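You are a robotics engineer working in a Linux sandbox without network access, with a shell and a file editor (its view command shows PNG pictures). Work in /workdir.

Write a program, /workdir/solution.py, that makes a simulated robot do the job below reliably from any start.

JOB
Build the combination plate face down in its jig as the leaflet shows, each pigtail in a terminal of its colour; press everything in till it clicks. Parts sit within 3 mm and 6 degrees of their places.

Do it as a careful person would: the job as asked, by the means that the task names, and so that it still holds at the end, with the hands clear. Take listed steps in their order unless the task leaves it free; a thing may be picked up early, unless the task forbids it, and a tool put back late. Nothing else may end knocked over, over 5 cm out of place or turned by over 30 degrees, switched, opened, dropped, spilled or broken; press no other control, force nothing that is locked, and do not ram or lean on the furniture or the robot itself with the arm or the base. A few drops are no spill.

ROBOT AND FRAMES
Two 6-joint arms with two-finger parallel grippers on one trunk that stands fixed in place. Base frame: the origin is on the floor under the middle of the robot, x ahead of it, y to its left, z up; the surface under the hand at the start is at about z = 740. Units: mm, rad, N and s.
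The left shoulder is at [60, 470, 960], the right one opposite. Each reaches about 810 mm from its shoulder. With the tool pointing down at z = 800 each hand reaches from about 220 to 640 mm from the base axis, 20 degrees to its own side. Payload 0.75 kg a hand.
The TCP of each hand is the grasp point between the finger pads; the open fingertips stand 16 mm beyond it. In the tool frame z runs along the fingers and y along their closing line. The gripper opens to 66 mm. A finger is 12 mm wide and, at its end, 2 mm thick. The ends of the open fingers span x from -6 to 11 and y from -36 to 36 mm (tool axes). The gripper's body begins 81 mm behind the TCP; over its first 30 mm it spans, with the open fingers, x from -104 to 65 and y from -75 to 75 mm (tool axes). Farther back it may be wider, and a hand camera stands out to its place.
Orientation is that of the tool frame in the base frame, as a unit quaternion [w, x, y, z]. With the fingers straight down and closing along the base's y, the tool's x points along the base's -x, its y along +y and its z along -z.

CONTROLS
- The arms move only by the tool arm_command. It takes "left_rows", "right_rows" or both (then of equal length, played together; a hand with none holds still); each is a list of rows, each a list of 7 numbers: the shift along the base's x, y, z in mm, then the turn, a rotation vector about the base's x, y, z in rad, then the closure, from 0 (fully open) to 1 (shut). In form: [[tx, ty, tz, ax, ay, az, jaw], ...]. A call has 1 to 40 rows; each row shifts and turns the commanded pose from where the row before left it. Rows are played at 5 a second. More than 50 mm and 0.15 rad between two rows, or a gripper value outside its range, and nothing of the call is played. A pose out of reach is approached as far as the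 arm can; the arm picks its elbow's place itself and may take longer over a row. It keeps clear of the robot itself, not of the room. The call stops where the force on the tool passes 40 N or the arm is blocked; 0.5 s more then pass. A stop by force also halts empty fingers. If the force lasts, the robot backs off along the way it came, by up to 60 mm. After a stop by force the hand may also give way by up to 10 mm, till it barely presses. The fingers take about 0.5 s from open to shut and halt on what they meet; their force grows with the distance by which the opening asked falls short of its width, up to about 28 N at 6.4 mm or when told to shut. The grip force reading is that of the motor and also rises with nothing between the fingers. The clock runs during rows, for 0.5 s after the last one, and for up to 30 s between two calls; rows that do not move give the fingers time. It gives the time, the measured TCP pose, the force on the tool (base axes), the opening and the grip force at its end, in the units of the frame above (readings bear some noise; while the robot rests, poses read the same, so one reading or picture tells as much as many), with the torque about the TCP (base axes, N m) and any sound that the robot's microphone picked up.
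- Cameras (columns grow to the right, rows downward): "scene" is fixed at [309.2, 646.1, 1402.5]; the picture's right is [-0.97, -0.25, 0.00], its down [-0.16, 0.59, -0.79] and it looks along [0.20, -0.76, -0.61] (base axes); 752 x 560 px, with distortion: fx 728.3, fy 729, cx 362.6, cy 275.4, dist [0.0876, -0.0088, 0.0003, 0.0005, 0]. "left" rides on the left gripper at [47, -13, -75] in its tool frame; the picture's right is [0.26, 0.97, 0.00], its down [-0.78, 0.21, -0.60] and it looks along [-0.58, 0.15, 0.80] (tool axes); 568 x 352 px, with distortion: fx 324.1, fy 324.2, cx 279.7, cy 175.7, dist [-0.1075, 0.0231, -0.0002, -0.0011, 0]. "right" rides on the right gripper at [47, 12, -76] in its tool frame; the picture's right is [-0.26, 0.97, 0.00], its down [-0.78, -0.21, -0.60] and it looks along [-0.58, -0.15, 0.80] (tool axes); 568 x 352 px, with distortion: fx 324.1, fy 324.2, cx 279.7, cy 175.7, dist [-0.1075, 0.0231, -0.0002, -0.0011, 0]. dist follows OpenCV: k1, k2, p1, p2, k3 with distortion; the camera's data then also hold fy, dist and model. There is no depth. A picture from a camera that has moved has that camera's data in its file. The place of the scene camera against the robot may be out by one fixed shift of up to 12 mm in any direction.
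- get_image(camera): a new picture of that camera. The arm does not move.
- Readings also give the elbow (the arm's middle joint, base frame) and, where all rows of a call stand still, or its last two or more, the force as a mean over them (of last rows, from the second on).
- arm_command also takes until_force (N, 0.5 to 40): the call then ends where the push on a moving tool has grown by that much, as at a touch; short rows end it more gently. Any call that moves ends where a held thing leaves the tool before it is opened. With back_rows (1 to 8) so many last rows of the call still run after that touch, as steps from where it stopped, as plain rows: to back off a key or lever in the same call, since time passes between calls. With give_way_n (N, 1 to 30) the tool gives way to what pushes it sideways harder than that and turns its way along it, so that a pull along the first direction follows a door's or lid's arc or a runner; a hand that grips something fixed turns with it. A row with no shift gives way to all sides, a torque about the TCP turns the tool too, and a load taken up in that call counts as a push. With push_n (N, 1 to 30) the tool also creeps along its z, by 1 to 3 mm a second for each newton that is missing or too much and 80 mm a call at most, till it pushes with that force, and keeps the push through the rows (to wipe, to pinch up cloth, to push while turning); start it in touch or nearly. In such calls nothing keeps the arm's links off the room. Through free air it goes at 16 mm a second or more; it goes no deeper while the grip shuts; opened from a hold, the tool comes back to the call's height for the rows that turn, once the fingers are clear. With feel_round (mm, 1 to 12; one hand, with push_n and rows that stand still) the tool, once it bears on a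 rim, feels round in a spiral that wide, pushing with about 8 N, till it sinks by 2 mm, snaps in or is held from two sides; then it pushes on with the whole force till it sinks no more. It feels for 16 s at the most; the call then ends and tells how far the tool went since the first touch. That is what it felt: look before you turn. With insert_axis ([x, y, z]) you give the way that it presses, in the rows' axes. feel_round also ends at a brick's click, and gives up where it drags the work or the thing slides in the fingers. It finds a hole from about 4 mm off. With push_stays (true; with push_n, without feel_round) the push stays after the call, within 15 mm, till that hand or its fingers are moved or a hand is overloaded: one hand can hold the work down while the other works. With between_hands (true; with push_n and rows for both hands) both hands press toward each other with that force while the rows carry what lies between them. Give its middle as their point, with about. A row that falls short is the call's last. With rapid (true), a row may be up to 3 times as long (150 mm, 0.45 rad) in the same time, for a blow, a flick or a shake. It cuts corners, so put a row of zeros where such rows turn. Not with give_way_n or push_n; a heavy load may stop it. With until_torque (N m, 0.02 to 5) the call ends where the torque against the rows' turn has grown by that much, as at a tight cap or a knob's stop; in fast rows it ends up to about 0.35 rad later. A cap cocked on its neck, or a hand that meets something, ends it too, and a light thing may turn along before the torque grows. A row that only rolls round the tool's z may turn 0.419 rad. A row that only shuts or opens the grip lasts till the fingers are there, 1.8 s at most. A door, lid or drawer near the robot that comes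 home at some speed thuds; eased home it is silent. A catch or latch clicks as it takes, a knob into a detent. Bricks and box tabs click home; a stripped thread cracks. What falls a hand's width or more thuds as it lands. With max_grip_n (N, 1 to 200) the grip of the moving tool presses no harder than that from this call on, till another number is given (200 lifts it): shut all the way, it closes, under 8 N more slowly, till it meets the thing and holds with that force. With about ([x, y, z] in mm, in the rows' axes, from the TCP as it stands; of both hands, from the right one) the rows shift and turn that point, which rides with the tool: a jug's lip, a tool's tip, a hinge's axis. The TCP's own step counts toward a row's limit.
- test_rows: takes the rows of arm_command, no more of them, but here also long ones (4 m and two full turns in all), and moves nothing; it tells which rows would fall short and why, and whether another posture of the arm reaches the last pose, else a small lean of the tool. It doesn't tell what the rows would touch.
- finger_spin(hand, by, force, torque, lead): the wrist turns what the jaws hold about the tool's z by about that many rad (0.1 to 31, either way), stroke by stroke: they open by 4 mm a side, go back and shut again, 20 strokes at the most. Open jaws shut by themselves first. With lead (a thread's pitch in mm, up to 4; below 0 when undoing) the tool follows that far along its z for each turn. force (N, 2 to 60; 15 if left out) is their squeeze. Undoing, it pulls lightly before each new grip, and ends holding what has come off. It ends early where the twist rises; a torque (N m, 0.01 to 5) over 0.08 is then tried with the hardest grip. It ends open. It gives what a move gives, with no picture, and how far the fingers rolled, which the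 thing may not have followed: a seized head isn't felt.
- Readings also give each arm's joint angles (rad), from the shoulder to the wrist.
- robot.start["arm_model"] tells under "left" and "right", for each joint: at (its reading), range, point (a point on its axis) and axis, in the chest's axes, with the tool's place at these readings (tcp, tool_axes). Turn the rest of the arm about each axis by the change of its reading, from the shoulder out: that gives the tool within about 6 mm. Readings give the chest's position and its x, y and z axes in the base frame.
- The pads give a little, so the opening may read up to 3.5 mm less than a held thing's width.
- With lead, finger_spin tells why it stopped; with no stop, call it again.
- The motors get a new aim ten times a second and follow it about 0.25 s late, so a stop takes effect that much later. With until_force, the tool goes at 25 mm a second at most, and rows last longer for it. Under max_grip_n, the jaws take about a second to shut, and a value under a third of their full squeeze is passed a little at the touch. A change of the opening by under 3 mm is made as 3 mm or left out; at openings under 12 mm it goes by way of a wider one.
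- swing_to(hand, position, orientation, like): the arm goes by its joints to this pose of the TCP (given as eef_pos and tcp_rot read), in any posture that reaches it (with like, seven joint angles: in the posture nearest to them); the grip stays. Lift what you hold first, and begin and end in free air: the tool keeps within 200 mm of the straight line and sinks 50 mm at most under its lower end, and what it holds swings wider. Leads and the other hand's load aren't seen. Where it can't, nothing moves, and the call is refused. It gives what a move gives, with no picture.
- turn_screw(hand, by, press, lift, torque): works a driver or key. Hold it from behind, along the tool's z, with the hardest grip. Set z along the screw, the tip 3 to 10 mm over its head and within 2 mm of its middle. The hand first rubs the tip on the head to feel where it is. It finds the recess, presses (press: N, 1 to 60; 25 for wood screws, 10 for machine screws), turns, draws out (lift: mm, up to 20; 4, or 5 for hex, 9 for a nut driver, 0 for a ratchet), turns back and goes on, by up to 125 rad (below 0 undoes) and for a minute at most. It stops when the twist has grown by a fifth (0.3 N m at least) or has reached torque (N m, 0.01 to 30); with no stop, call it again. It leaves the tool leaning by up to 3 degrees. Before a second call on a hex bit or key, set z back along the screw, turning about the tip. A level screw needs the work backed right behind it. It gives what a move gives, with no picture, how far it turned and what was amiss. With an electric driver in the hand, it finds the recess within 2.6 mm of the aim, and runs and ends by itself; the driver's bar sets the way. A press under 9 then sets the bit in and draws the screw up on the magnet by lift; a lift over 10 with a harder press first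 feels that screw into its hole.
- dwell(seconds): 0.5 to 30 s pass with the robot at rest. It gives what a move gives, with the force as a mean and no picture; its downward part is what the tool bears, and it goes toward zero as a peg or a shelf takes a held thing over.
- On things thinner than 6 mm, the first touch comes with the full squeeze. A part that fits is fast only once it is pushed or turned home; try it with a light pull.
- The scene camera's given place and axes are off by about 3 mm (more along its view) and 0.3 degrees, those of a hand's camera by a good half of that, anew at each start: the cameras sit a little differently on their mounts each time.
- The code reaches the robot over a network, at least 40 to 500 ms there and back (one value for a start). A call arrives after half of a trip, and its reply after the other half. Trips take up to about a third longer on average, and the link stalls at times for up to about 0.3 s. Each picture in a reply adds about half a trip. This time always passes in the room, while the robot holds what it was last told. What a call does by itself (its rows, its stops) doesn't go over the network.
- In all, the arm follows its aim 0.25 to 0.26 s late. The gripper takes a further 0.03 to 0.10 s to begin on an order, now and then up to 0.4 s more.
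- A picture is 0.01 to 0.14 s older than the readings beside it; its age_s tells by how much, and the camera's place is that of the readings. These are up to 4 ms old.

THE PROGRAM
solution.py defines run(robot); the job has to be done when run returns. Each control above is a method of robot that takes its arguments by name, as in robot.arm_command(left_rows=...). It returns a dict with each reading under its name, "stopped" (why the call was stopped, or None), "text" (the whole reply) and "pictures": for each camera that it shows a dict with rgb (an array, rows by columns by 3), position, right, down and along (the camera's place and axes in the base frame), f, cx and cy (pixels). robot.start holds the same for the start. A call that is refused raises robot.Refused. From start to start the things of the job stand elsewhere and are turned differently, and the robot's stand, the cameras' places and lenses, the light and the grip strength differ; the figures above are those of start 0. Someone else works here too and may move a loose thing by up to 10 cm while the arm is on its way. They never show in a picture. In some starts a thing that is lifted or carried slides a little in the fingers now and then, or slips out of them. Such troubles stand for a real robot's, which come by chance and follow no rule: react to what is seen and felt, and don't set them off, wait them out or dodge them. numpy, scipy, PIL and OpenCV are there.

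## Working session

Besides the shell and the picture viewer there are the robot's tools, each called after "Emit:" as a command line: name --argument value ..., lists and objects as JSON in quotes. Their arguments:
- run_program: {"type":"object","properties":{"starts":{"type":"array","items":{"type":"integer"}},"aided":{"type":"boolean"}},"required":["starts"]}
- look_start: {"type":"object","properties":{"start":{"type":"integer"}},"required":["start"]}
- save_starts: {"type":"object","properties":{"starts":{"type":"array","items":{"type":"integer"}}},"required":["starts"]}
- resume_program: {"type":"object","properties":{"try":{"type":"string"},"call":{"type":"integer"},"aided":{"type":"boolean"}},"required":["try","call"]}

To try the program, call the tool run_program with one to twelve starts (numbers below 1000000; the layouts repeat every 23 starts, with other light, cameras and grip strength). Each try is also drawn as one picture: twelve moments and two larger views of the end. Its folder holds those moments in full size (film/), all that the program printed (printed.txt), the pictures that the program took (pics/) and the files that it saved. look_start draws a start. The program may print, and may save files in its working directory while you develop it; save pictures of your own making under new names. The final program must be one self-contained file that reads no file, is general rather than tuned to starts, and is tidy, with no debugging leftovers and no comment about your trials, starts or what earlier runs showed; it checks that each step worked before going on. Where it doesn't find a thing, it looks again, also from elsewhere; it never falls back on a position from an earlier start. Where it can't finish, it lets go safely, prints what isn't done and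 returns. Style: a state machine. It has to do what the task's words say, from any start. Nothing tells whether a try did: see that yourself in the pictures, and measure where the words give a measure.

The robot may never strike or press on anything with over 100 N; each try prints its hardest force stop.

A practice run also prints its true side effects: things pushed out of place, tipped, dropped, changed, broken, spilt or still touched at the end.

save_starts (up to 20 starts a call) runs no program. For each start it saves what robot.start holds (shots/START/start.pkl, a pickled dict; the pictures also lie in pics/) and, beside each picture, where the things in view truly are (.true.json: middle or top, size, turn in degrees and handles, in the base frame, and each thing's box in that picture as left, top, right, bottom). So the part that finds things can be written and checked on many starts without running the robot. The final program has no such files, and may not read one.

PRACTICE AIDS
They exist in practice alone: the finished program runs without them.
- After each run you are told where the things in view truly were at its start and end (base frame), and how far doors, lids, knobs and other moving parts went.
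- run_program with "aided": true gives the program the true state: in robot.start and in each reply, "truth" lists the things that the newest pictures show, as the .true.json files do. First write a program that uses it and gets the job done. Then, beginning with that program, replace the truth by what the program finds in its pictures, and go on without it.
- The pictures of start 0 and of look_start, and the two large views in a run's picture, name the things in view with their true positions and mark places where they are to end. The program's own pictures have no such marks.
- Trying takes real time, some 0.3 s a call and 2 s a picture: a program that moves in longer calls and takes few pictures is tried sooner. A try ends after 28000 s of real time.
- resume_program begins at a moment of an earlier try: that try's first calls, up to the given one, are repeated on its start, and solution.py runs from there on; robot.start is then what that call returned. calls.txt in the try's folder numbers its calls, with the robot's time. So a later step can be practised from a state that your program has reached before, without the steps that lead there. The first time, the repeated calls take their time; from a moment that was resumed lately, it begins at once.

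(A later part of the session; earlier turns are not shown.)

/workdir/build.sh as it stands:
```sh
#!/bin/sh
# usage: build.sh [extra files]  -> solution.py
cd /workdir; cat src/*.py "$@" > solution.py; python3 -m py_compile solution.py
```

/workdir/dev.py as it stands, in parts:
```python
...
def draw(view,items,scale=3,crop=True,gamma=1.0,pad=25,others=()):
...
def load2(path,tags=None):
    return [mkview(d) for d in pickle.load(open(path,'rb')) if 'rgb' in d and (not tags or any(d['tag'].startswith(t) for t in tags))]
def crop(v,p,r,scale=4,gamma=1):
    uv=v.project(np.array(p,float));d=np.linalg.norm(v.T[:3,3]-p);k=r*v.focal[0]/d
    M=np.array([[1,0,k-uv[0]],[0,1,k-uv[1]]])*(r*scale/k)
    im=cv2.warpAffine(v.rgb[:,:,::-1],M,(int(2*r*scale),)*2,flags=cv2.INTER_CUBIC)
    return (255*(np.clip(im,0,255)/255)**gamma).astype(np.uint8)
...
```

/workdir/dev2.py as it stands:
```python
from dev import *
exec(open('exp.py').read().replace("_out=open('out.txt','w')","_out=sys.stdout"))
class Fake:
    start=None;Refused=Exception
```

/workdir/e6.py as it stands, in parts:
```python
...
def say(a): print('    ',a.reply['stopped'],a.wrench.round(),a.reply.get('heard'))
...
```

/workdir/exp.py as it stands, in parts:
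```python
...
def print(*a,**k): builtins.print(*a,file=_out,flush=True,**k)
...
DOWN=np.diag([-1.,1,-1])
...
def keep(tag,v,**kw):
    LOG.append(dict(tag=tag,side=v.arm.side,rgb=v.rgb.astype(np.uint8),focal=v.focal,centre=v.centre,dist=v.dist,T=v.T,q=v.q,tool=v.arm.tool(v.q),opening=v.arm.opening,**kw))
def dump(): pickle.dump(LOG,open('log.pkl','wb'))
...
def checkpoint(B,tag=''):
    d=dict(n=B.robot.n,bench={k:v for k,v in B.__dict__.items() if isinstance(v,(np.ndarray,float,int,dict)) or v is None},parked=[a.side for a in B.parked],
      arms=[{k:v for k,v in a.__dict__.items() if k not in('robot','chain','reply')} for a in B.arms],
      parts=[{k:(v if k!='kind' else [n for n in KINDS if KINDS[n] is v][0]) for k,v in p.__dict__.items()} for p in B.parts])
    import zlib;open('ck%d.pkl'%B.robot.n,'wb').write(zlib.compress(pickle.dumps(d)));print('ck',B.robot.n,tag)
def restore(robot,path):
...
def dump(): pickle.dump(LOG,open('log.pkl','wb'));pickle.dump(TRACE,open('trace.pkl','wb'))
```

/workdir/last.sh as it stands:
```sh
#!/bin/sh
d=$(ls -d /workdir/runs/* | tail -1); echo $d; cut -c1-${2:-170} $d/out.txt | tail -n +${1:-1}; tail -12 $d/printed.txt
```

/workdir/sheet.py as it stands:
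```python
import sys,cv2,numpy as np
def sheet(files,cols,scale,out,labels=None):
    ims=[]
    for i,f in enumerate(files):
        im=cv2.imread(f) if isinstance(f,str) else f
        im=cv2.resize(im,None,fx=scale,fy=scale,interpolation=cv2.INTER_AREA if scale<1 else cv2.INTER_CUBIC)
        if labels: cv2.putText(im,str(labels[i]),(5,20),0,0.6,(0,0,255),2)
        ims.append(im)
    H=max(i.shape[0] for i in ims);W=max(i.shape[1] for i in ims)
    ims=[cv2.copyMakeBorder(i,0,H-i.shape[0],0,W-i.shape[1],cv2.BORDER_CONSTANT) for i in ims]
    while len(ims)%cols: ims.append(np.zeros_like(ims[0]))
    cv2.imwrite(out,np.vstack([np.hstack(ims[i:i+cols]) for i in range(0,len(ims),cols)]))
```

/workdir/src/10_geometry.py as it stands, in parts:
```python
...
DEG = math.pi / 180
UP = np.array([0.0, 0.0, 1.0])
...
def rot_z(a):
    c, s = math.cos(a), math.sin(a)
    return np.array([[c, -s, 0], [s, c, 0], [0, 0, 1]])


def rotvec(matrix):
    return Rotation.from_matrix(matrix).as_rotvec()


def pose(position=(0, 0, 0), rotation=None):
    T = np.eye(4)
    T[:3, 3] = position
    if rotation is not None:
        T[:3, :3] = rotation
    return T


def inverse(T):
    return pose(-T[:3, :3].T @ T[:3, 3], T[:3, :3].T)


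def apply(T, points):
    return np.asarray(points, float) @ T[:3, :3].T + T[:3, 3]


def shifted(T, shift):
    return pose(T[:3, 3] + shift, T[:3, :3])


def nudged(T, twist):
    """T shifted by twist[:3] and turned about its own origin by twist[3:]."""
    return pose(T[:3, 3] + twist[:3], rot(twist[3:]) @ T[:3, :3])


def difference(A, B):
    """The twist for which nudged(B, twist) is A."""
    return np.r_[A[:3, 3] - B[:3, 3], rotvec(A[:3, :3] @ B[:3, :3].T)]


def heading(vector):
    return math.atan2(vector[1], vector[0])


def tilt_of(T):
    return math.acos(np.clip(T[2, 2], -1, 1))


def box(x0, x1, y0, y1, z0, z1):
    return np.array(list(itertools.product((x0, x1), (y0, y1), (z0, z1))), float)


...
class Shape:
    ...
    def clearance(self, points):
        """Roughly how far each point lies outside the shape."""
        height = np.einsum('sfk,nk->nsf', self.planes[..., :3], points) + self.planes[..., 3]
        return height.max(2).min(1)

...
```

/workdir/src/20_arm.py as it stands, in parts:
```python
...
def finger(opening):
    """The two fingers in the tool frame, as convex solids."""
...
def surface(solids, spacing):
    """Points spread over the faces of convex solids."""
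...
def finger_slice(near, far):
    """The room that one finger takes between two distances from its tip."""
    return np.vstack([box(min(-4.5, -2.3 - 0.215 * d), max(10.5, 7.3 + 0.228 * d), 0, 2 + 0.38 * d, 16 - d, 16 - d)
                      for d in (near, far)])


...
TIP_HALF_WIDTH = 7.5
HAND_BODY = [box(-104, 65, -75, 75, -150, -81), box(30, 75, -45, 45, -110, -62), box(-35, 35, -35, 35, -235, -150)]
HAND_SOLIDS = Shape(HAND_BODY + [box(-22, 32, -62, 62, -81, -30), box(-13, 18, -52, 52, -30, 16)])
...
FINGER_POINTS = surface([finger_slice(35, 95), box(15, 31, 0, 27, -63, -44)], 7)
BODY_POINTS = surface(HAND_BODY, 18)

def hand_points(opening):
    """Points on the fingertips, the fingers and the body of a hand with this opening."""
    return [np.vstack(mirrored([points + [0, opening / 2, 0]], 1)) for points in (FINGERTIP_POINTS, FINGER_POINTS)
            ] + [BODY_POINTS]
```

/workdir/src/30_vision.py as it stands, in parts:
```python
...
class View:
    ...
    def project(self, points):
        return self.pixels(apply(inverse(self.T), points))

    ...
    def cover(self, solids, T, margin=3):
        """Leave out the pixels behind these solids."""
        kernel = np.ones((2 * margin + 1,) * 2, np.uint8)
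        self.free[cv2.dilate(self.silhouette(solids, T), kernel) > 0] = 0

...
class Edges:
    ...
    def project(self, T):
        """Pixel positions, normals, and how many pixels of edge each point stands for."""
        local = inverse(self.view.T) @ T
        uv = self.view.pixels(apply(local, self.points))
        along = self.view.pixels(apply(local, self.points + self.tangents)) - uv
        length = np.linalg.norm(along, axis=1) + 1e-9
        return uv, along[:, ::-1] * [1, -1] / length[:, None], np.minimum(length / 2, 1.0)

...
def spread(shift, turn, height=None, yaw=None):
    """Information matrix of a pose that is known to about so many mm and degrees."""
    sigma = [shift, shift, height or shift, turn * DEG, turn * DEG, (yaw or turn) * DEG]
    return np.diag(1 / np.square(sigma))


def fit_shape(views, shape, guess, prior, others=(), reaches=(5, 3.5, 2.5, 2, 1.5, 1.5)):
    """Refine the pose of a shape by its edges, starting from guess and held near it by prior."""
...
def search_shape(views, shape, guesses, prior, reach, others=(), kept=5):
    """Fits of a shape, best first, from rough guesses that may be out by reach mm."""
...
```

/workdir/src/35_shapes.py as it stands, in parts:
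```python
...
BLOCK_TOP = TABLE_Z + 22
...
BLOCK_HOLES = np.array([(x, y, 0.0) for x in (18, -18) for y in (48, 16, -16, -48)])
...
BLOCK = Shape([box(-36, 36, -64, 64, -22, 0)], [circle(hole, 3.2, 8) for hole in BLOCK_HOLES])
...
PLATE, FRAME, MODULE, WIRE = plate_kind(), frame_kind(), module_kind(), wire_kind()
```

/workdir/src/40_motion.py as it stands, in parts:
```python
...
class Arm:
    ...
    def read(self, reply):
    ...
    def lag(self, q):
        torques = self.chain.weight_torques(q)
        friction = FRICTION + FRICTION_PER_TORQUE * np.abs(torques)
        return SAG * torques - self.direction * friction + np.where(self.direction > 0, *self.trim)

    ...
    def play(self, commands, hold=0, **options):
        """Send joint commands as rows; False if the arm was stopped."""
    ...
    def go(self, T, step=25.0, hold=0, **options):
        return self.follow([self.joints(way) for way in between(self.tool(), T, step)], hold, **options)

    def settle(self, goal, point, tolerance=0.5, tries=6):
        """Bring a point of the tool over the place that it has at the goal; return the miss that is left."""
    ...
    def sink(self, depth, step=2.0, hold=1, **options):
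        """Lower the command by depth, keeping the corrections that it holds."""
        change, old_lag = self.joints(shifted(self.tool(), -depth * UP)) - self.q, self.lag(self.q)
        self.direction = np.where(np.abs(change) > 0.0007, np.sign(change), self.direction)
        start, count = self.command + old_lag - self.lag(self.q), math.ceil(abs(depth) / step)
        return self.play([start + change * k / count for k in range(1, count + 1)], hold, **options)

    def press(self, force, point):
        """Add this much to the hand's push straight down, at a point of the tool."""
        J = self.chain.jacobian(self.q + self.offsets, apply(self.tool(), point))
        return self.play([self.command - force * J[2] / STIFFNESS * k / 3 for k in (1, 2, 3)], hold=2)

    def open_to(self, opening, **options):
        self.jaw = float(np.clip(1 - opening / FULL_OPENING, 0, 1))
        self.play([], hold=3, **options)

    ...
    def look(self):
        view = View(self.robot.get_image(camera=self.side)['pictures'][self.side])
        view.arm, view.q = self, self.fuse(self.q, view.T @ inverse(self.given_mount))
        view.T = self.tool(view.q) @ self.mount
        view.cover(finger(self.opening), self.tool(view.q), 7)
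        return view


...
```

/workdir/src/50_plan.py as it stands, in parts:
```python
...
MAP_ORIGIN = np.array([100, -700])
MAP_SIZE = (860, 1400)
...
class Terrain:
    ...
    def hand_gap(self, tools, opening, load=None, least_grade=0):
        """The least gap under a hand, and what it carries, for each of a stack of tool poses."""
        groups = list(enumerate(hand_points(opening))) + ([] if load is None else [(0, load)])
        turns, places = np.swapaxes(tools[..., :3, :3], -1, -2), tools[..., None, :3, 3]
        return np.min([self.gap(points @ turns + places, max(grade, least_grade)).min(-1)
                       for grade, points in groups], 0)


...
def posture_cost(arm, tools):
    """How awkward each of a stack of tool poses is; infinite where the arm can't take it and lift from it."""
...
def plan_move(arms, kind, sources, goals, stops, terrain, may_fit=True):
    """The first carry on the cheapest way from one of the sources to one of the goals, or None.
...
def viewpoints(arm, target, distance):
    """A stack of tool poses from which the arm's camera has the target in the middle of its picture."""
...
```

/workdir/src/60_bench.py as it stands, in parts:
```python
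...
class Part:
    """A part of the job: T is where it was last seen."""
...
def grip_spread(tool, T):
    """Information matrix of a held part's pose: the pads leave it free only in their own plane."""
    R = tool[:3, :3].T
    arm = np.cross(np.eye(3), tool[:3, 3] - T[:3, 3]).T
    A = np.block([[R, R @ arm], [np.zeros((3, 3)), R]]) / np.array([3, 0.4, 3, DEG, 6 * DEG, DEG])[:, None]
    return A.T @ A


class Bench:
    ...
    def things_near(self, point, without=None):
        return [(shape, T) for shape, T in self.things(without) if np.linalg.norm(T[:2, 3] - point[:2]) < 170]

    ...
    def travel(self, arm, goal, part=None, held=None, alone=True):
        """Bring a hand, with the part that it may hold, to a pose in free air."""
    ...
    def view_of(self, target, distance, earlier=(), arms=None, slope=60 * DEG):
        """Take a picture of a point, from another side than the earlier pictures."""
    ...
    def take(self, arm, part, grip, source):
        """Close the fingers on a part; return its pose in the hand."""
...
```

View /workdir/start0/pics/000_scene.png

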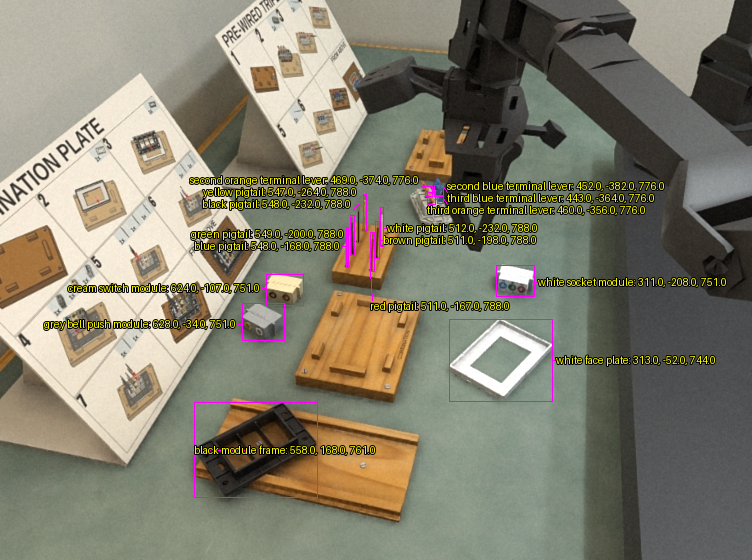

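```bash
cd /workdir && cat > h1.py <<'E'
from dev import *
V=load2('runs/025_start0/log.pkl',['hand'])
BODY=[box(-30,30,-75,75,-98,-62),box(-34,34,-36,36,-235,-98),box(-106,-55,-27,27,-142,-81),box(-60,-30,-27,27,-135,-105),box(30,68,-6,30,-111,-60)]
ims=[]
for v in V[0:12:2]:
    im=cv2.resize((255*(v.rgb[:,:,::-1]/255)**0.5).astype(np.uint8),None,fx=2,fy=2)
    for s in BODY+finger(v.d['op']):
        uv=v.project(apply(v.d['R'],s))*2
        cv2.polylines(im,[cv2.convexHull(uv.astype(np.int32))],True,(0,0,255) if any(s is b for b in BODY) else (0,255,0),1)
    c=v.project(apply(v.d['R'],[0,0,-90]))*2;x=int(c[0]);y=int(c[1])
    im=cv2.copyMakeBorder(im,300,300,300,300,0)[y+300-260:y+300+260,x+300-250:x+300+250];ims.append(im)
cv2.imwrite('v/h.png',np.vstack([np.hstack(ims[:3]),np.hstack(ims[3:])]))
E
python3 h1.py
```

```text
(no output)
```

View /workdir/v/h.png

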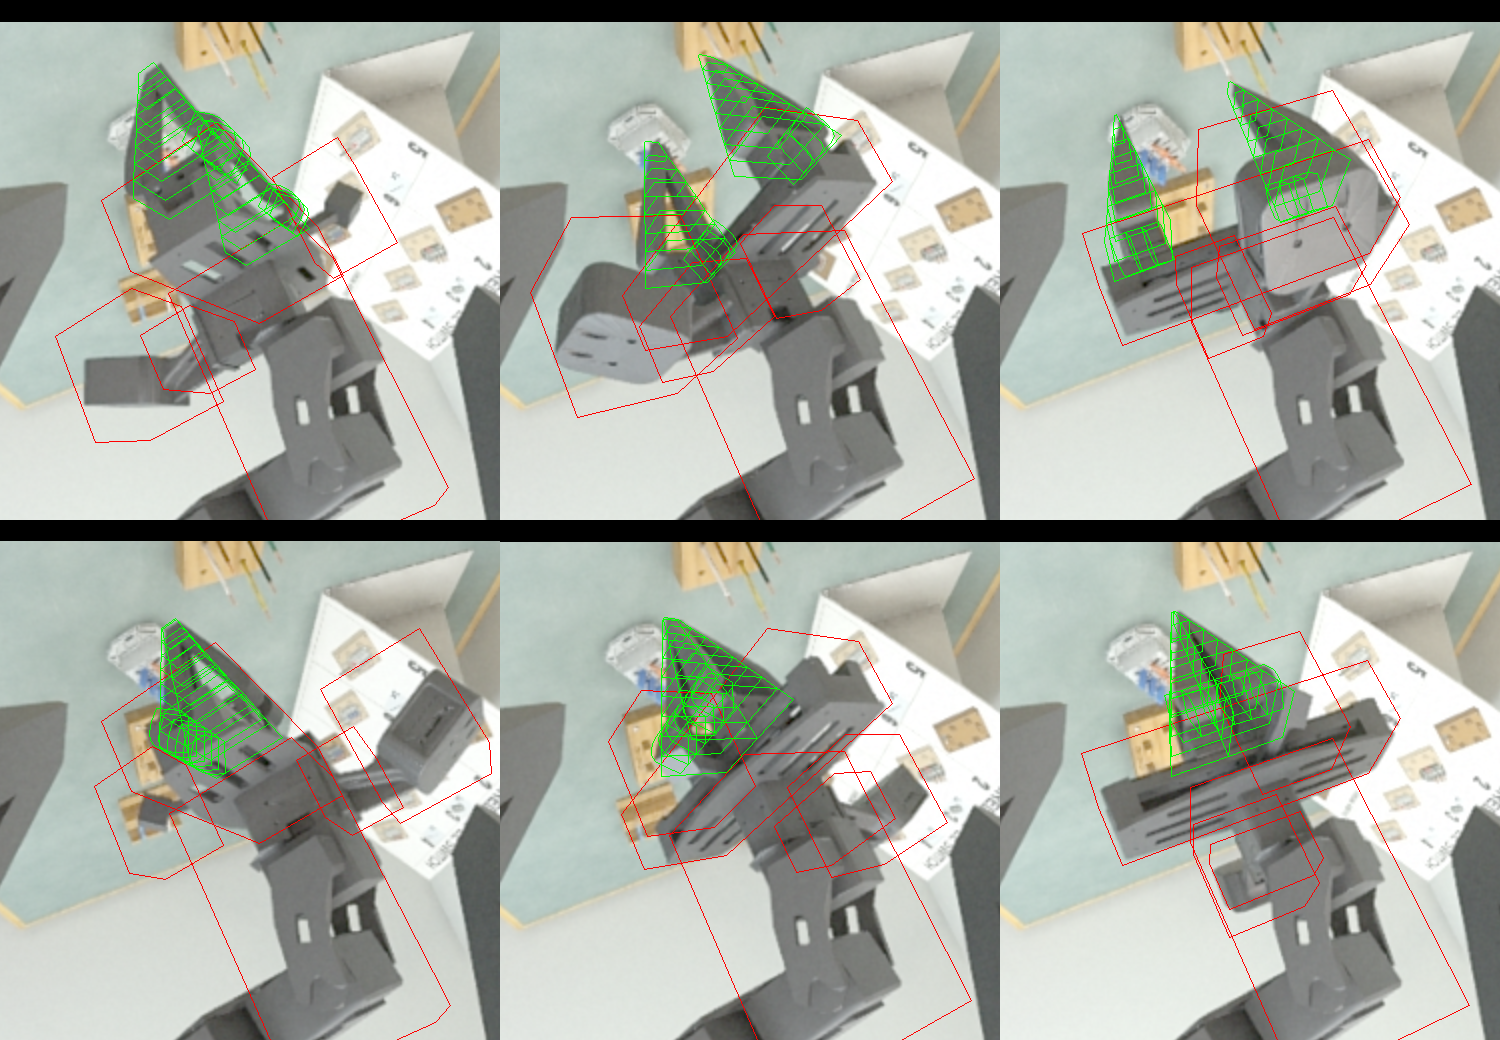

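```bash
cd /workdir && python3 - <<'E'
import re
s=open('src/20_arm.py').read()
s=s.replace("HAND_BODY = [box(-104, 65, -75, 75, -150, -81), box(30, 75, -45, 45, -110, -62), box(-35, 35, -35, 35, -235, -150)]",
"HAND_BODY = [box(-28, 30, -75, 75, -102, -66), box(-34, 34, -36, 36, -235, -102),\n             box(-106, -30, -27, 27, -142, -81), box(30, 66, -28, 28, -108, -62)]")
s=s.replace("0, 2 + 0.38 * d, 16 - d, 16 - d)","0, min(2 + 0.44 * d, 36), 16 - d, 16 - d)")
s=s.replace("BODY_POINTS = surface(HAND_BODY, 18)","BODY_POINTS = surface(HAND_BODY, 16)")
open('src/20_arm.py','w').write(s)
E
cat > e10.py <<'E'
COL=['blue','green','black','yellow','red','brown','white']
def run(robot):
    B=restore(robot,'/workdir/runs/023_start0/ck222.pkl');r,l=B.arms
    try:
        J=B.jig[:3,3]
        x,y=np.mgrid[:MAP_SIZE[0],:MAP_SIZE[1]]+MAP_ORIGIN[:,None,None]
        t=B.block[:3,3]+[0,0,25];vs=[]
        for k in range(3): vs.append(B.view_of(t,220,vs,arms=[r],slope=45*DEG));keep('block',vs[-1])
        F=search_shape(vs,BLOCK,[pose([*B.block[:2,3],BLOCK_TOP])],spread(5,1,2,4),10);B.block=F[0].T;print('block',F[0].support,B.block[:3,3],rotvec(B.block[:3,:3])/DEG)
        B.ground[(abs(x-J[0]-39)<25)&(abs(y-J[1]+185)<55)]=740
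        for c,h in zip(COL,BLOCK_HOLES):
            p=Part(c,WIRE);p.T=B.block@pose(h-[0,0,12]);B.parts.append(p)
        for p in B.parts[5:]:
            G=[nudged(p.T,np.r_[0,0,0,a*DEG,b*DEG,0]) for a in (-4,0,4) for b in (-4,0,4)]
            F=sorted((fit_shape(vs,WIRE.shape,g,spread(1,3,1,0.1),B.things_near(p.centre,p)) for g in G),key=lambda f:-f.support)
            d=difference(F[0].T,p.T);p.T=F[0].T;print(p.name,['%.2f'%f.support for f in F[:3]],d[:3],d[3:]/DEG,p.centre)
        print([(t['name'],t['centre'],t['tilt']) for t in robot.get_image(camera='scene')['truth'] if 'pigt' in t['name'] or 'socket' in t['name']]);B.robot.n+=1
        p=B.parts[2];vs=[]
        for k in range(3): vs.append(B.view_of(p.centre+[0,0,17],150,vs,slope=70*DEG));keep('sock',vs[-1])
        f=fit_shape(vs,MODULE.shape,p.T,spread(2,2),B.things_near(p.centre,p));d=difference(f.T,p.T);print('socket',f.support,d[:3],d[3:]/DEG,p.T)
        p.T=f.T
        checkpoint(B)
    finally: dump()
E
./build.sh exp.py e6.py e10.py
```

```text
(no output)
```

Emit:
resume_program --try "023_start0" --call 222 --aided true

```text
start 0: the program ran to its end; ended at 395 s after 19 calls; force stops 0; side effects: none; picture: runs/026_start0/film.png
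truly, at the start (base frame, mm): white face plate middle [313.0, -52.0, 744.0], turned 64.0 degrees; black module frame middle [558.0, 168.0, 761.0], turned -129.0 degrees; white socket module middle [311.0, -208.0, 751.0], turned 84.0 degrees; cream switch module middle [624.0, -107.0, 751.0], turned 88.0 degrees; grey bell push module middle [628.0, -34.0, 751.0], turned 68.0 degrees; blue pigtail middle [548.0, -168.0, 788.0], turned -90.0 degrees; green pigtail middle [549.0, -200.0, 788.0], turned -90.0 degrees; red pigtail middle [511.0, -167.0, 788.0], turned -90.0 degrees; black pigtail middle [548.0, -232.0, 788.0], turned -90.0 degrees; brown pigtail middle [511.0, -198.0, 788.0], turned -90.0 degrees; yellow pigtail middle [547.0, -264.0, 788.0], turned -90.0 degrees; white pigtail middle [512.0, -232.0, 788.0], turned -90.0 degrees; third blue terminal lever middle [443.0, -364.0, 776.0], turned to 60.0 degrees (shut 0.0, open 60.0); third orange terminal lever middle [460.0, -356.0, 776.0], turned to 60.0 degrees (shut 0.0, open 60.0); second blue terminal lever middle [452.0, -382.0, 776.0], turned to 60.0 degrees (shut 0.0, open 60.0); second orange terminal lever middle [469.0, -374.0, 776.0], turned to 60.0 degrees (shut 0.0, open 60.0)
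truly, at the end (base frame, mm): white face plate middle [490.0, -29.0, 762.0], turned -90.0 degrees; black module frame middle [490.0, -29.0, 768.0], turned -90.0 degrees; white socket module middle [490.0, -5.0, 776.0], turned -90.0 degrees; cream switch module middle [624.0, -107.0, 751.0], turned 88.0 degrees; grey bell push module middle [628.0, -34.0, 751.0], turned 68.0 degrees; blue pigtail middle [548.0, -168.0, 788.0], turned -90.0 degrees; green pigtail middle [549.0, -200.0, 788.0], turned -90.0 degrees; red pigtail middle [511.0, -167.0, 788.0], turned -90.0 degrees; black pigtail middle [548.0, -232.0, 788.0], turned -90.0 degrees; brown pigtail middle [511.0, -198.0, 788.0], turned -90.0 degrees; combination plate leaflet middle [787.0, 6.0, 873.0], turned -90.0 degrees; third orange terminal lever middle [460.0, -356.0, 776.0], turned to 60.0 degrees (shut 0.0, open 60.0); third blue terminal lever middle [443.0, -364.0, 776.0], turned to 60.0 degrees (shut 0.0, open 60.0); second orange terminal lever middle [469.0, -374.0, 776.0], turned to 60.0 degrees (shut 0.0, open 60.0); second blue terminal lever middle [452.0, -382.0, 776.0], turned to 60.0 degrees (shut 0.0, open 60.0); lever-terminal switch middle [460.0, -378.0, 754.0], turned -65.0 degrees
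truly, parts that move: third blue terminal lever turns from 0 (shut) to 60 (open) degrees: 60 at the start, 60 to 60 on the way, 60 at the end; third orange terminal lever turns from 0 (shut) to 60 (open) degrees: 60 at the start, 60 to 60 on the way, 60 at the end; second blue terminal lever turns from 0 (shut) to 60 (open) degrees: 60 at the start, 60 to 60 on the way, 60 at the end; second orange terminal lever turns from 0 (shut) to 60 (open) degrees: 60 at the start, 60 to 60 on the way, 60 at the end; first orange terminal lever turns from 0 (shut) to 60 (open) degrees: 60 at the start, 60 to 60 on the way, 60 at the end; first blue terminal lever turns from 0 (shut) to 60 (open) degrees: 60 at the start, 60 to 60 on the way, 60 at the end
```

```bash
cd /workdir && ./last.sh 1 600
```

```text
/workdir/runs/026_start0
block 0.895787940470277 [ 524.94 -214.33  762.91] [ 0.11 -0.09 -0.27]
blue ['0.91', '0.91', '0.91'] [-0.12  0.23 -0.54] [ 2.   -0.02  0.07] [ 542.99 -167.57  788.47]
green ['0.89', '0.89', '0.88'] [-0.13  0.02 -0.75] [1.95 1.07 0.07] [ 543.55 -199.74  788.19]
black ['0.88', '0.88', '0.71'] [-0.11  0.15 -1.16] [ 2.   -0.28  0.01] [ 542.53 -231.64  787.73]
yellow ['0.75', '0.73', '0.71'] [ 0.11  0.32 -0.95] [ 1.4  -1.83  0.01] [ 541.56 -263.07  787.86]
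red ['0.88', '0.88', '0.88'] [-0.15  0.02  0.39] [ 0.5  -1.86 -0.  ] [ 505.74 -166.61  789.34]
brown ['0.85', '0.84', '0.83'] [-0.05 -0.02 -0.69] [-0.69 -1.84  0.  ] [ 505.7  -197.86  788.2 ]
white ['0.86', '0.86', '0.44'] [-0.27 -0.21 -1.35] [ 1.51  0.16 -0.  ] [ 506.66 -231.51  787.49]
[('white socket module', [490.0, -5.0, 776.0], 1), ('blue pigtail', [548.0, -168.0, 788.0], 2), ('green pigtail', [549.0, -200.0, 788.0], 2), ('red pigtail', [511.0, -167.0, 788.0], 2), ('black pigtail', [548.0, -232.0, 788.0], 2), ('brown pigtail', [511.0, -198.0, 788.0], 2), ('yellow pigtail', [547.0, -264.0, 788.0], 2), ('white pigtail', [512.0, -232.0, 788.0], 2)]
socket 0.589562739801442 [0.   0.73 2.29] [ 0.01  0.   -0.03] [[  1.     0.01  -0.   486.05]
 [ -0.01   1.     0.    -5.95]
 [  0.    -0.     1.   757.46]
 [  0.     0.     0.     1.  ]]
ck 241 
```

```bash
cd /workdir && cat > h2.py <<'E'
from dev2 import *
B=restore(Fake(),'runs/026_start0/ck241.pkl')
V=load2('runs/026_start0/log.pkl')
ims=[draw(v,[(p.kind.shape,p.T) for p in B.parts[5:]]+[(BLOCK,B.block)],2) for v in V[:3]]
ims2=[crop(v,B.parts[2].centre+[0,0,17],35,7) for v in V[3:]]
H=max(i.shape[0] for i in ims);row=np.hstack([cv2.copyMakeBorder(i,0,H-i.shape[0],0,0,0) for i in ims]);r2=np.hstack(ims2)
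W=max(row.shape[1],r2.shape[1]);cv2.imwrite('v/h.png',np.vstack([cv2.copyMakeBorder(i,0,0,0,W-i.shape[1],0) for i in (row,r2)]))
E
python3 h2.py
```

```text
(no output)
```

View /workdir/v/h.png

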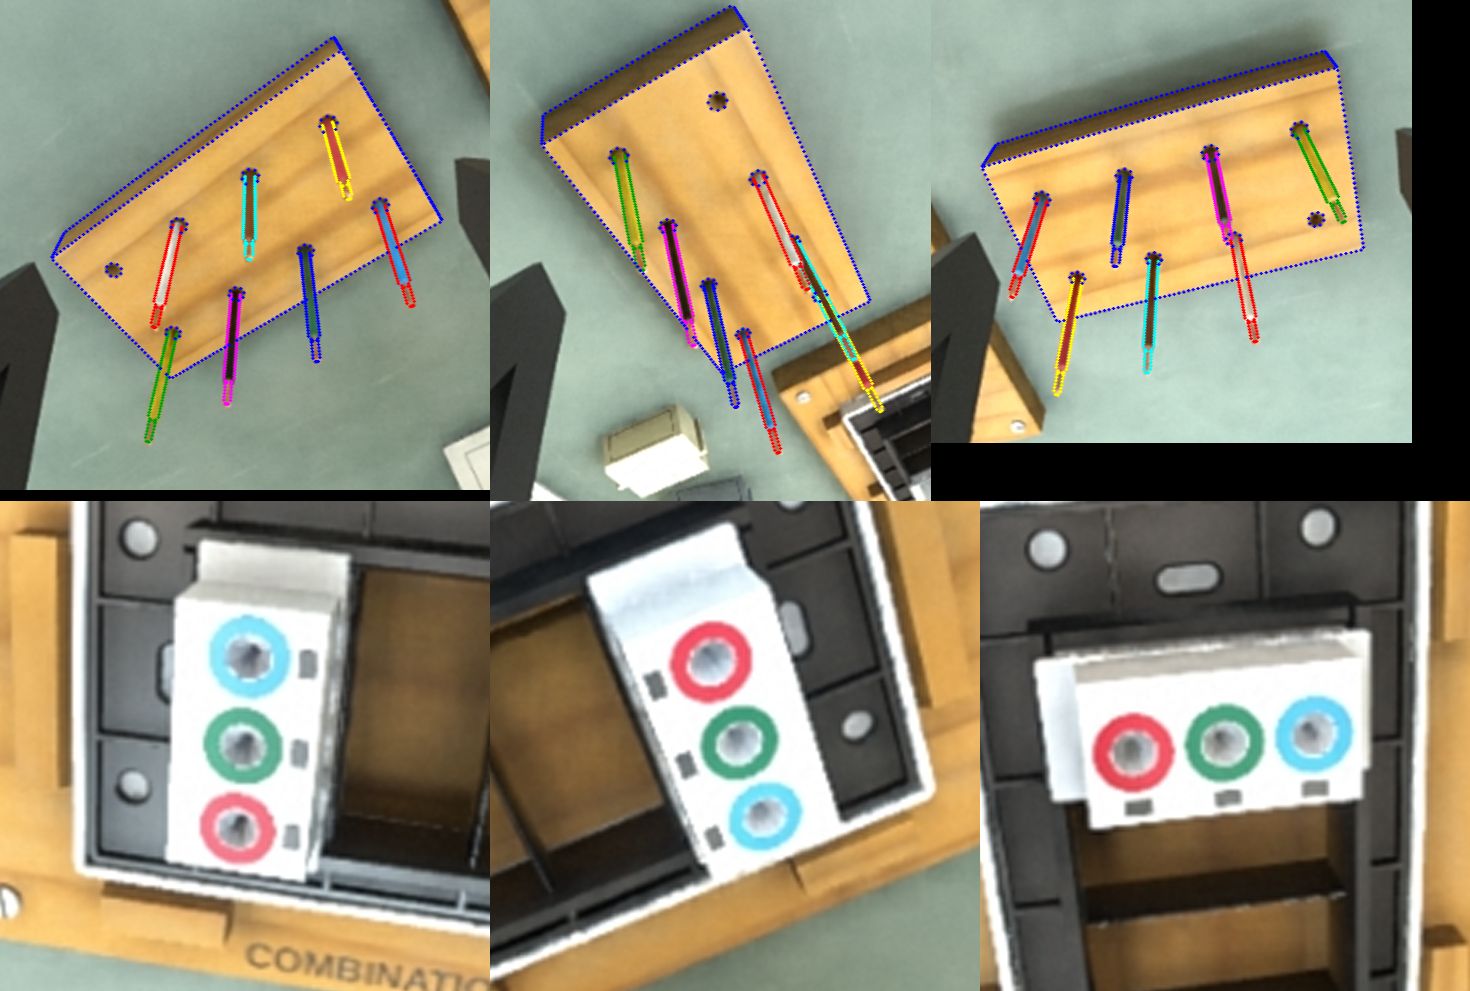

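```bash
cd /workdir && cat > e11.py <<'E'
def observe(B,obs,worker,target,dist=170):
    tool=worker.tool();tools=viewpoints(obs,target,dist);sight=tools[:,:3,:3]@obs.mount[:3,2]
    cost=0.3*posture_cost(obs,tools)+6*(1-np.abs(sight@tool[:3,1]))+2*(np.arcsin(-sight[:,2])-30*DEG)**2
    terrain=B.terrain();into=inverse(tool)
    for k in np.argsort(cost)[:200]:
        if not np.isfinite(cost[k]): break
        pts=np.vstack(hand_points(66)[1:])
        if terrain.hand_gap(tools[k],66,least_grade=2)>10 and HAND_SOLIDS.clearance(apply(into@tools[k],pts)).min()>25:
            print('  obs',dist,cost[k],sight[k]);B.travel(obs,tools[k],alone=False);return
    observe(B,obs,worker,target,dist+30)
def truth(B,name):
    t=[t for t in B.robot.get_image(camera='scene')['truth'] if t['name'].startswith(name+' pig')]
    print('  truth',[(x['centre'],x['tilt']) for x in t])
def run(robot):
    B=restore(robot,'/workdir/runs/026_start0/ck241.pkl');r,l=B.arms
    try:
        S=B.parts[2]
        for name,x in (('blue',13),('green',0),('red',-13)):
            p=[p for p in B.parts if p.name==name][0];mouth=S.T@pose([x,0,34])
            turns=[pose(rotation=rot_z(a*DEG)) for a in range(0,360,10)]
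            mv=plan_move([r],WIRE,[(p.T@t,0) for t in turns],[mouth@pose([0,0,-11])@t for t in turns],[],B.terrain(p))
            print(name,'move %.2f'%mv.cost,mv.grip.T[:3,3],[(round(tilt_of(T@mv.grip.T@pose(rotation=DOWN))/DEG),round(heading((T@mv.grip.T)[:3,2])/DEG),(T@mv.grip.T)[2,0].round(2)) for T in (mv.source,mv.target)])
            held=B.take(r,p,mv.grip,mv.source);r.go(shifted(r.tool(),20*UP),4);say(r)
            goal=mv.target@inverse(held);B.travel(r,shifted(goal,35*UP),p,held)
            r.go(shifted(goal,22*UP),5);r.go(shifted(goal,16*UP),3,hold=1);m=r.settle(shifted(goal,16*UP),held[:3,3]);print('  miss',m)
            observe(B,l,r,mouth[:3,3]+[0,0,25])
            def see(tag):
                vs=[l.look(),r.look()];tool=r.tool();T=tool@held
                vs[0].cover(finger(r.opening)+HAND_BODY,tool,3)
                f=search_shape(vs,WIRE.shape,[T],grip_spread(tool,T),4,B.things_near(mouth[:3,3],p))[0]
                for v in vs: keep(name+tag,v,P=f.T,mouth=mouth)
                d=difference(f.T,T);print('  seen %.2f'%f.support,d[:3],d[3:]/DEG,'tip',f.T[:3,3]-mouth[:3,3]);return f.T
            T=see('hover');held=inverse(r.tool())@T;goal=shifted(goal,mv.target[:3,3]-apply(goal,held[:3,3]))
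            m=r.settle(shifted(goal,16*UP),held[:3,3])
            def tell(t): print('  ',t,(r.tool()@held)[:3,3]-mouth[:3,3],end='');say(r)
            tell('start')
            r.sink((r.tool()@held)[2,3]-mouth[2,3]+3);tell('sunk')
            see('in')
            c0=r.command
            for k in range(8):
                r.press(4,held[:3,3]);tell('press')
                if r.reply.get('heard') or r.reply['stopped']: break
            see('pressed')
            if not r.reply['stopped']: r.play([r.q-r.lag(r.q)],1)
            tell('relaxed');r.open_to(mv.grip.opening);r.go(shifted(r.tool(),-25*r.tool()[:3,2]),5);r.go(shifted(r.tool(),30*UP),8)
            p.T=mouth@pose([0,0,-11]);keep(name+'done',l.look(),P=p.T,mouth=mouth);truth(B,name);checkpoint(B)
    finally: dump()
E
./build.sh exp.py e6.py e11.py
```

```text
(no output)
```

Emit:
resume_program --try "026_start0" --call 241 --aided true

```text
start 0: the program ran to its end; ended at 591 s after 146 calls; force stops 0; side effects: none; picture: runs/027_start0/film.png
truly, at the start (base frame, mm): white face plate middle [313.0, -52.0, 744.0], turned 64.0 degrees; black module frame middle [558.0, 168.0, 761.0], turned -129.0 degrees; white socket module middle [311.0, -208.0, 751.0], turned 84.0 degrees; cream switch module middle [624.0, -107.0, 751.0], turned 88.0 degrees; grey bell push module middle [628.0, -34.0, 751.0], turned 68.0 degrees; blue pigtail middle [548.0, -168.0, 788.0], turned -90.0 degrees; green pigtail middle [549.0, -200.0, 788.0], turned -90.0 degrees; red pigtail middle [511.0, -167.0, 788.0], turned -90.0 degrees; black pigtail middle [548.0, -232.0, 788.0], turned -90.0 degrees; brown pigtail middle [511.0, -198.0, 788.0], turned -90.0 degrees; yellow pigtail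 middle [547.0, -264.0, 788.0], turned -90.0 degrees; white pigtail middle [512.0, -232.0, 788.0], turned -90.0 degrees; third blue terminal lever middle [443.0, -364.0, 776.0], turned to 60.0 degrees (shut 0.0, open 60.0); third orange terminal lever middle [460.0, -356.0, 776.0], turned to 60.0 degrees (shut 0.0, open 60.0); second blue terminal lever middle [452.0, -382.0, 776.0], turned to 60.0 degrees (shut 0.0, open 60.0); second orange terminal lever middle [469.0, -374.0, 776.0], turned to 60.0 degrees (shut 0.0, open 60.0)
truly, at the end (base frame, mm): white face plate middle [490.0, -30.0, 762.0], turned -90.0 degrees; black module frame middle [490.0, -30.0, 768.0], turned -90.0 degrees; white socket module middle [490.0, -7.0, 775.0], turned -90.0 degrees; cream switch module middle [624.0, -107.0, 751.0], turned 88.0 degrees; grey bell push module middle [628.0, -34.0, 751.0], turned 68.0 degrees; blue pigtail middle [503.0, -4.0, 820.0], turned 23.0 degrees; green pigtail middle [490.0, -4.0, 820.0], turned -35.0 degrees; red pigtail middle [477.0, -10.0, 820.0], turned -60.0 degrees; black pigtail middle [548.0, -232.0, 788.0], turned -90.0 degrees; brown pigtail middle [511.0, -198.0, 788.0], turned -90.0 degrees; yellow pigtail middle [547.0, -264.0, 788.0], turned -90.0 degrees; white pigtail middle [512.0, -232.0, 788.0], turned -90.0 degrees; combination plate leaflet middle [787.0, 6.0, 873.0], turned -90.0 degrees; third orange terminal lever middle [460.0, -356.0, 776.0], turned to 60.0 degrees (shut 0.0, open 60.0); third blue terminal lever middle [443.0, -364.0, 776.0], turned to 60.0 degrees (shut 0.0, open 60.0); second orange terminal lever middle [469.0, -374.0, 776.0], turned to 60.0 degrees (shut 0.0, open 60.0)
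truly, parts that move: third blue terminal lever turns from 0 (shut) to 60 (open) degrees: 60 at the start, 60 to 60 on the way, 60 at the end; third orange terminal lever turns from 0 (shut) to 60 (open) degrees: 60 at the start, 60 to 60 on the way, 60 at the end; second blue terminal lever turns from 0 (shut) to 60 (open) degrees: 60 at the start, 60 to 60 on the way, 60 at the end; second orange terminal lever turns from 0 (shut) to 60 (open) degrees: 60 at the start, 60 to 60 on the way, 60 at the end; first blue terminal lever turns from 0 (shut) to 60 (open) degrees: 60 at the start, 60 to 60 on the way, 60 at the end; first orange terminal lever turns from 0 (shut) to 60 (open) degrees: 60 at the start, 60 to 60 on the way, 60 at the end
```

```bash
cd /workdir && ./last.sh 1 170
```

```text
/workdir/runs/027_start0
blue move 0.52 [-0.08  0.   50.54] [(20, 6, np.float64(-0.34)), (20, 50, np.float64(-0.34))]
take blue miss 0.6 [ 0.14 -0.    0.85] [-0.09 -0.   -0.  ] width 2.1 of 3.5
     None [  -1.   -1.   -5.   80. -190.   50.] None
  miss 1.3493045191532633
  obs 200 3.8681985504443084 [-0.19 -0.97 -0.16]
  seen 0.83 [ 1.7   2.03 -1.11] [ 0.49 -0.57 -0.02] tip [1.34 0.73 3.86]
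   start [-0.15  0.06  3.47]     None [  -6.   -7.    1. -140.  190.    0.] None
   sunk [-0.97  0.19 -2.  ]     None [ -6.  -8.   2. -20.  20.   0.] None
  seen 0.88 [ 0.78  1.11 -1.26] [ 2.   -1.6  -0.01] tip [-0.19  1.3  -3.26]
   press [-2.27 -1.53 -9.16]     None [  -7.   -9.    0.  200. -140.   20.] None
   press [ -2.27  -2.01 -11.41]     None [  -3.   -5.    3.  150. -230.  -10.] None
   press [ -2.77  -3.02 -11.74]     None [  -3.   -5.    7.  210. -290.   10.] None
   press [ -2.79  -3.86 -12.72]     None [   5.    4.   12.  310. -160.  -20.] None
   press [ -2.92  -3.99 -12.82]     None [  12.   12.   18. -140.  100.   10.] None
   press [ -3.14  -4.39 -13.24]     None [ 13.  13.  18. 200. -40.  30.] None
   press [ -5.12  -6.55 -16.83]     None [ 12.  11.  19. 170. -30. -40.] None
   press [-14.27 -15.55 -36.98]     stopped in row 5 (right hand): the held thing left the tool; the commanded pose is now the measured one [  -1.   -2.    5. -150.  150.
  seen 0.20 [-2.15  0.61 -2.29] [ 0.37  2.03 -0.06] tip [-16.42 -14.94 -39.27]
   relaxed [-14.27 -15.55 -36.98]     stopped in row 5 (right hand): the held thing left the tool; the commanded pose is now the measured one [  -1.   -2.    5. -150.  15
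  truth [([504.0, -4.0, 820.0], 4)]
ck 285 
green move 0.59 [-0.83  0.   50.5 ] [(14, -3, np.float64(-0.24)), (15, 20, np.float64(-0.26))]
take green miss 0.7 [0.55 0.38 1.07] [-0.1  -0.09 -0.26] width 2.1 of 3.5
     None [  -0.   -1.   -4.   90. -210.   60.] None
  miss 1.9427223069704012
  obs 200 0.7795686659492016 [ 0.29 -0.93 -0.22]
  seen 0.83 [ 1.29  0.55 -0.68] [ 0.28 -0.63 -0.  ] tip [ 0.03 -0.93  3.71]
   start [-0.63 -0.36  5.16]     None [ -3.  -3.   1.   0. -40. -10.] None
   sunk [-0.6  -0.49 -2.43]     None [   4.    4.    2. -170.  170.  -50.] None
  seen 0.81 [-0.14  0.19 -0.25] [ 0.28 -0.14  0.01] tip [-0.74 -0.3  -2.68]
   press [ -2.8   -2.75 -11.42]     None [  7.   8.   3. -90.  80. -10.] None
   press [ -3.42  -2.99 -11.86]     None [  3.   3.   6. -20.  10.  10.] None
   press [ -3.15  -2.57 -11.98]     None [  10.   13.   14. -100.  220.  -60.] None
   press [ -3.46  -2.9  -12.01]     None [  5.   6.  11.  90. -60.   0.] None
   press [ -3.5   -3.13 -12.08]     None [   4.    4.   16.  250. -110.   10.] None
   press [ -5.48  -4.35 -17.24]     None [ 12.  16.  18. 100.  70.  10.] None
   press [ -7.11  -5.16 -20.11]     None [  6.   6.  17. 320. -30. -10.] None
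   press [-13.77 -11.98 -35.58]     stopped in row 5 (right hand): the held thing left the tool; the commanded pose is now the measured one [   6.   10.    6. -210.  240.
  seen 0.59 [-1.09 -0.42 -0.03] [-0.37  0.96 -0.05] tip [-14.86 -12.4  -35.62]
   relaxed [-13.77 -11.98 -35.58]     stopped in row 5 (right hand): the held thing left the tool; the commanded pose is now the measured one [   6.   10.    6. -210.  24
  truth [([488.0, -2.0, 820.0], 5)]
ck 334 
red move 0.44 [-0.83  0.   50.5 ] [(17, 11, np.float64(-0.29)), (15, 20, np.float64(-0.26))]
take red miss 0.4 [0.76 1.19 2.34] [ 0.09 -0.21 -0.25] width 2.1 of 3.5
     None [  -1.   -1.   -5.  100. -180.   60.] None
  miss 0.2275320945399616
  obs 200 0.7765857847293041 [ 0.28 -0.93 -0.22]
  seen 0.88 [ 2.07  1.13 -2.89] [ 1.33 -2.9  -0.03] tip [ 2.24  0.98 -0.01]
   start [0.4  1.16 3.45]     None [ -11.  -15.   -1.  110. -170.   70.] None
   sunk [1.71 2.88 1.65]     None [   3.    3.    4. -120.  160.  -20.] None
  seen 0.88 [ 0.3  -0.09 -0.38] [-0.04 -0.48 -0.02] tip [2.02 2.8  1.27]
   press [-0.34 -0.74 -8.36]     None [  0.  -1.   2. 110. -10.  30.] None
   press [ -1.68  -1.29 -11.76]     None [  4.   4.   5.   0. -50. -20.] None
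   press [ -1.78  -1.59 -12.46]     None [ 12.  15.  13. -30. 170. -50.] None
   press [ -1.97  -2.03 -12.53]     None [   0.   -0.   12.  270. -200.   80.] None
   press [ -2.15  -2.47 -12.34]     None [ -1.  -4.  12. 450. -60.  20.] None
   press [ -2.14  -2.5  -12.42]     None [  8.   7.  18. 150. -10.   0.] None
   press [ -4.97  -4.29 -16.72]     None [  -3.   -5.   18.  500. -120.   40.] None
   press [ -6.67  -5.06 -20.36]     None [ 11.  15.  20. 130. 130. -10.] None
  seen 0.41 [ 2.62  2.62 -2.5 ] [ 2.07 -1.58 -0.01] tip [ -4.06  -2.44 -22.85]
   relaxed [ -6.54  -3.35 -20.09]     None [   5.    6.    5. -130.  290.  -30.] None
  truth [([477.0, -10.0, 820.0], 5)]
ck 387 
```

```bash
cd /workdir && cat > h2.py <<'E'
from dev2 import *
V=load2('runs/027_start0/log.pkl')
print([(v.tag,v.d['side']) for v in V])
ims=[]
for v in V:
    if v.tag in('bluehover','bluein','bluedone','reddone','redin') :
        ims.append(crop(v,v.d['mouth'][:3,3]+[0,0,22],48,4))
ims=ims[:8];cv2.imwrite('v/h.png',np.vstack([np.hstack(ims[:4]),np.hstack(ims[4:])]))
E
python3 h2.py
```

```text
[('bluehover', 'left'), ('bluehover', 'right'), ('bluein', 'left'), ('bluein', 'right'), ('bluepressed', 'left'), ('bluepressed', 'right'), ('bluedone', 'left'), ('greenhover', 'left'), ('greenhover', 'right'), ('greenin', 'left'), ('greenin', 'right'), ('greenpressed', 'left'), ('greenpressed', 'right'), ('greendone', 'left'), ('redhover', 'left'), ('redhover', 'right'), ('redin', 'left'), ('redin', 'right'), ('redpressed', 'left'), ('redpressed', 'right'), ('reddone', 'left')]
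```

View /workdir/v/h.png

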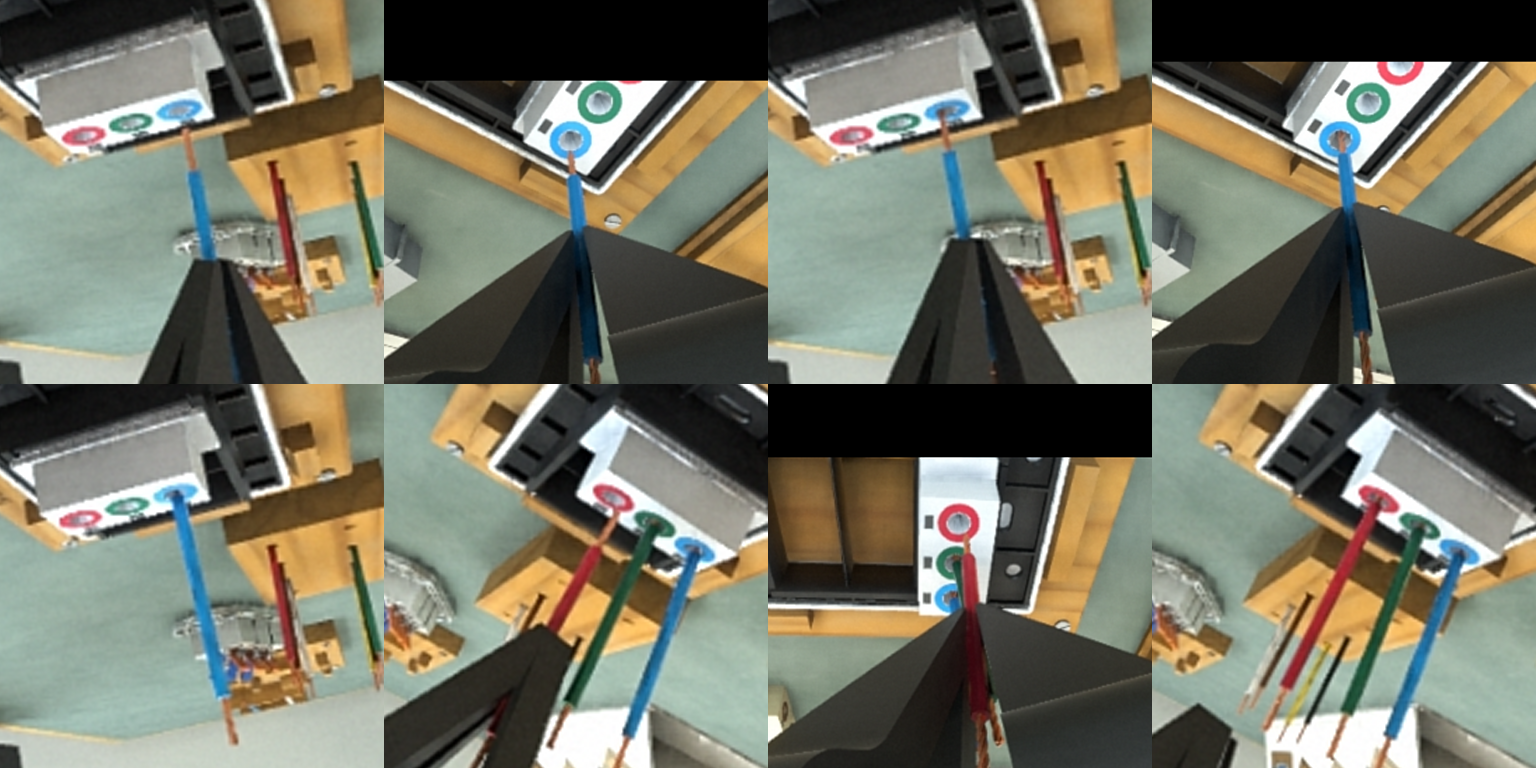

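```bash
cd /workdir && ls runs/027_start0/film; python3 -c "
import cv2;im=cv2.imread('runs/027_start0/film.png');print(im.shape);h=im.shape[0];cv2.imwrite('v/h.png',im[int(h*0.55):])"; grep -n -i -E "snap|click|heard" runs/027_start0/calls.txt | head; sed -n 258,275p runs/027_start0/calls.txt | cut -c1-200
```

```text
00_363s.png
01_383s.png
02_403s.png
03_429s.png
04_453s.png
05_453s.png
06_505s.png
07_520s.png
08_548s.png
09_578s.png
10_591s.png
11_591s.png
(1000, 1280, 3)
258 420.9 s arm_command
259 421.9 s arm_command
260 423.0 s arm_command
261 424.0 s arm_command
262 429.3 s arm_command
263 430.1 s swing_to
264 430.2 s get_image
265 430.4 s get_image
266 431.5 s arm_command
267 432.7 s arm_command
268 434.3 s arm_command
269 434.4 s get_image
270 434.6 s get_image
271 436.4 s arm_command
272 438.0 s arm_command
273 439.6 s arm_command
274 441.2 s arm_command
275 442.9 s arm_command
```

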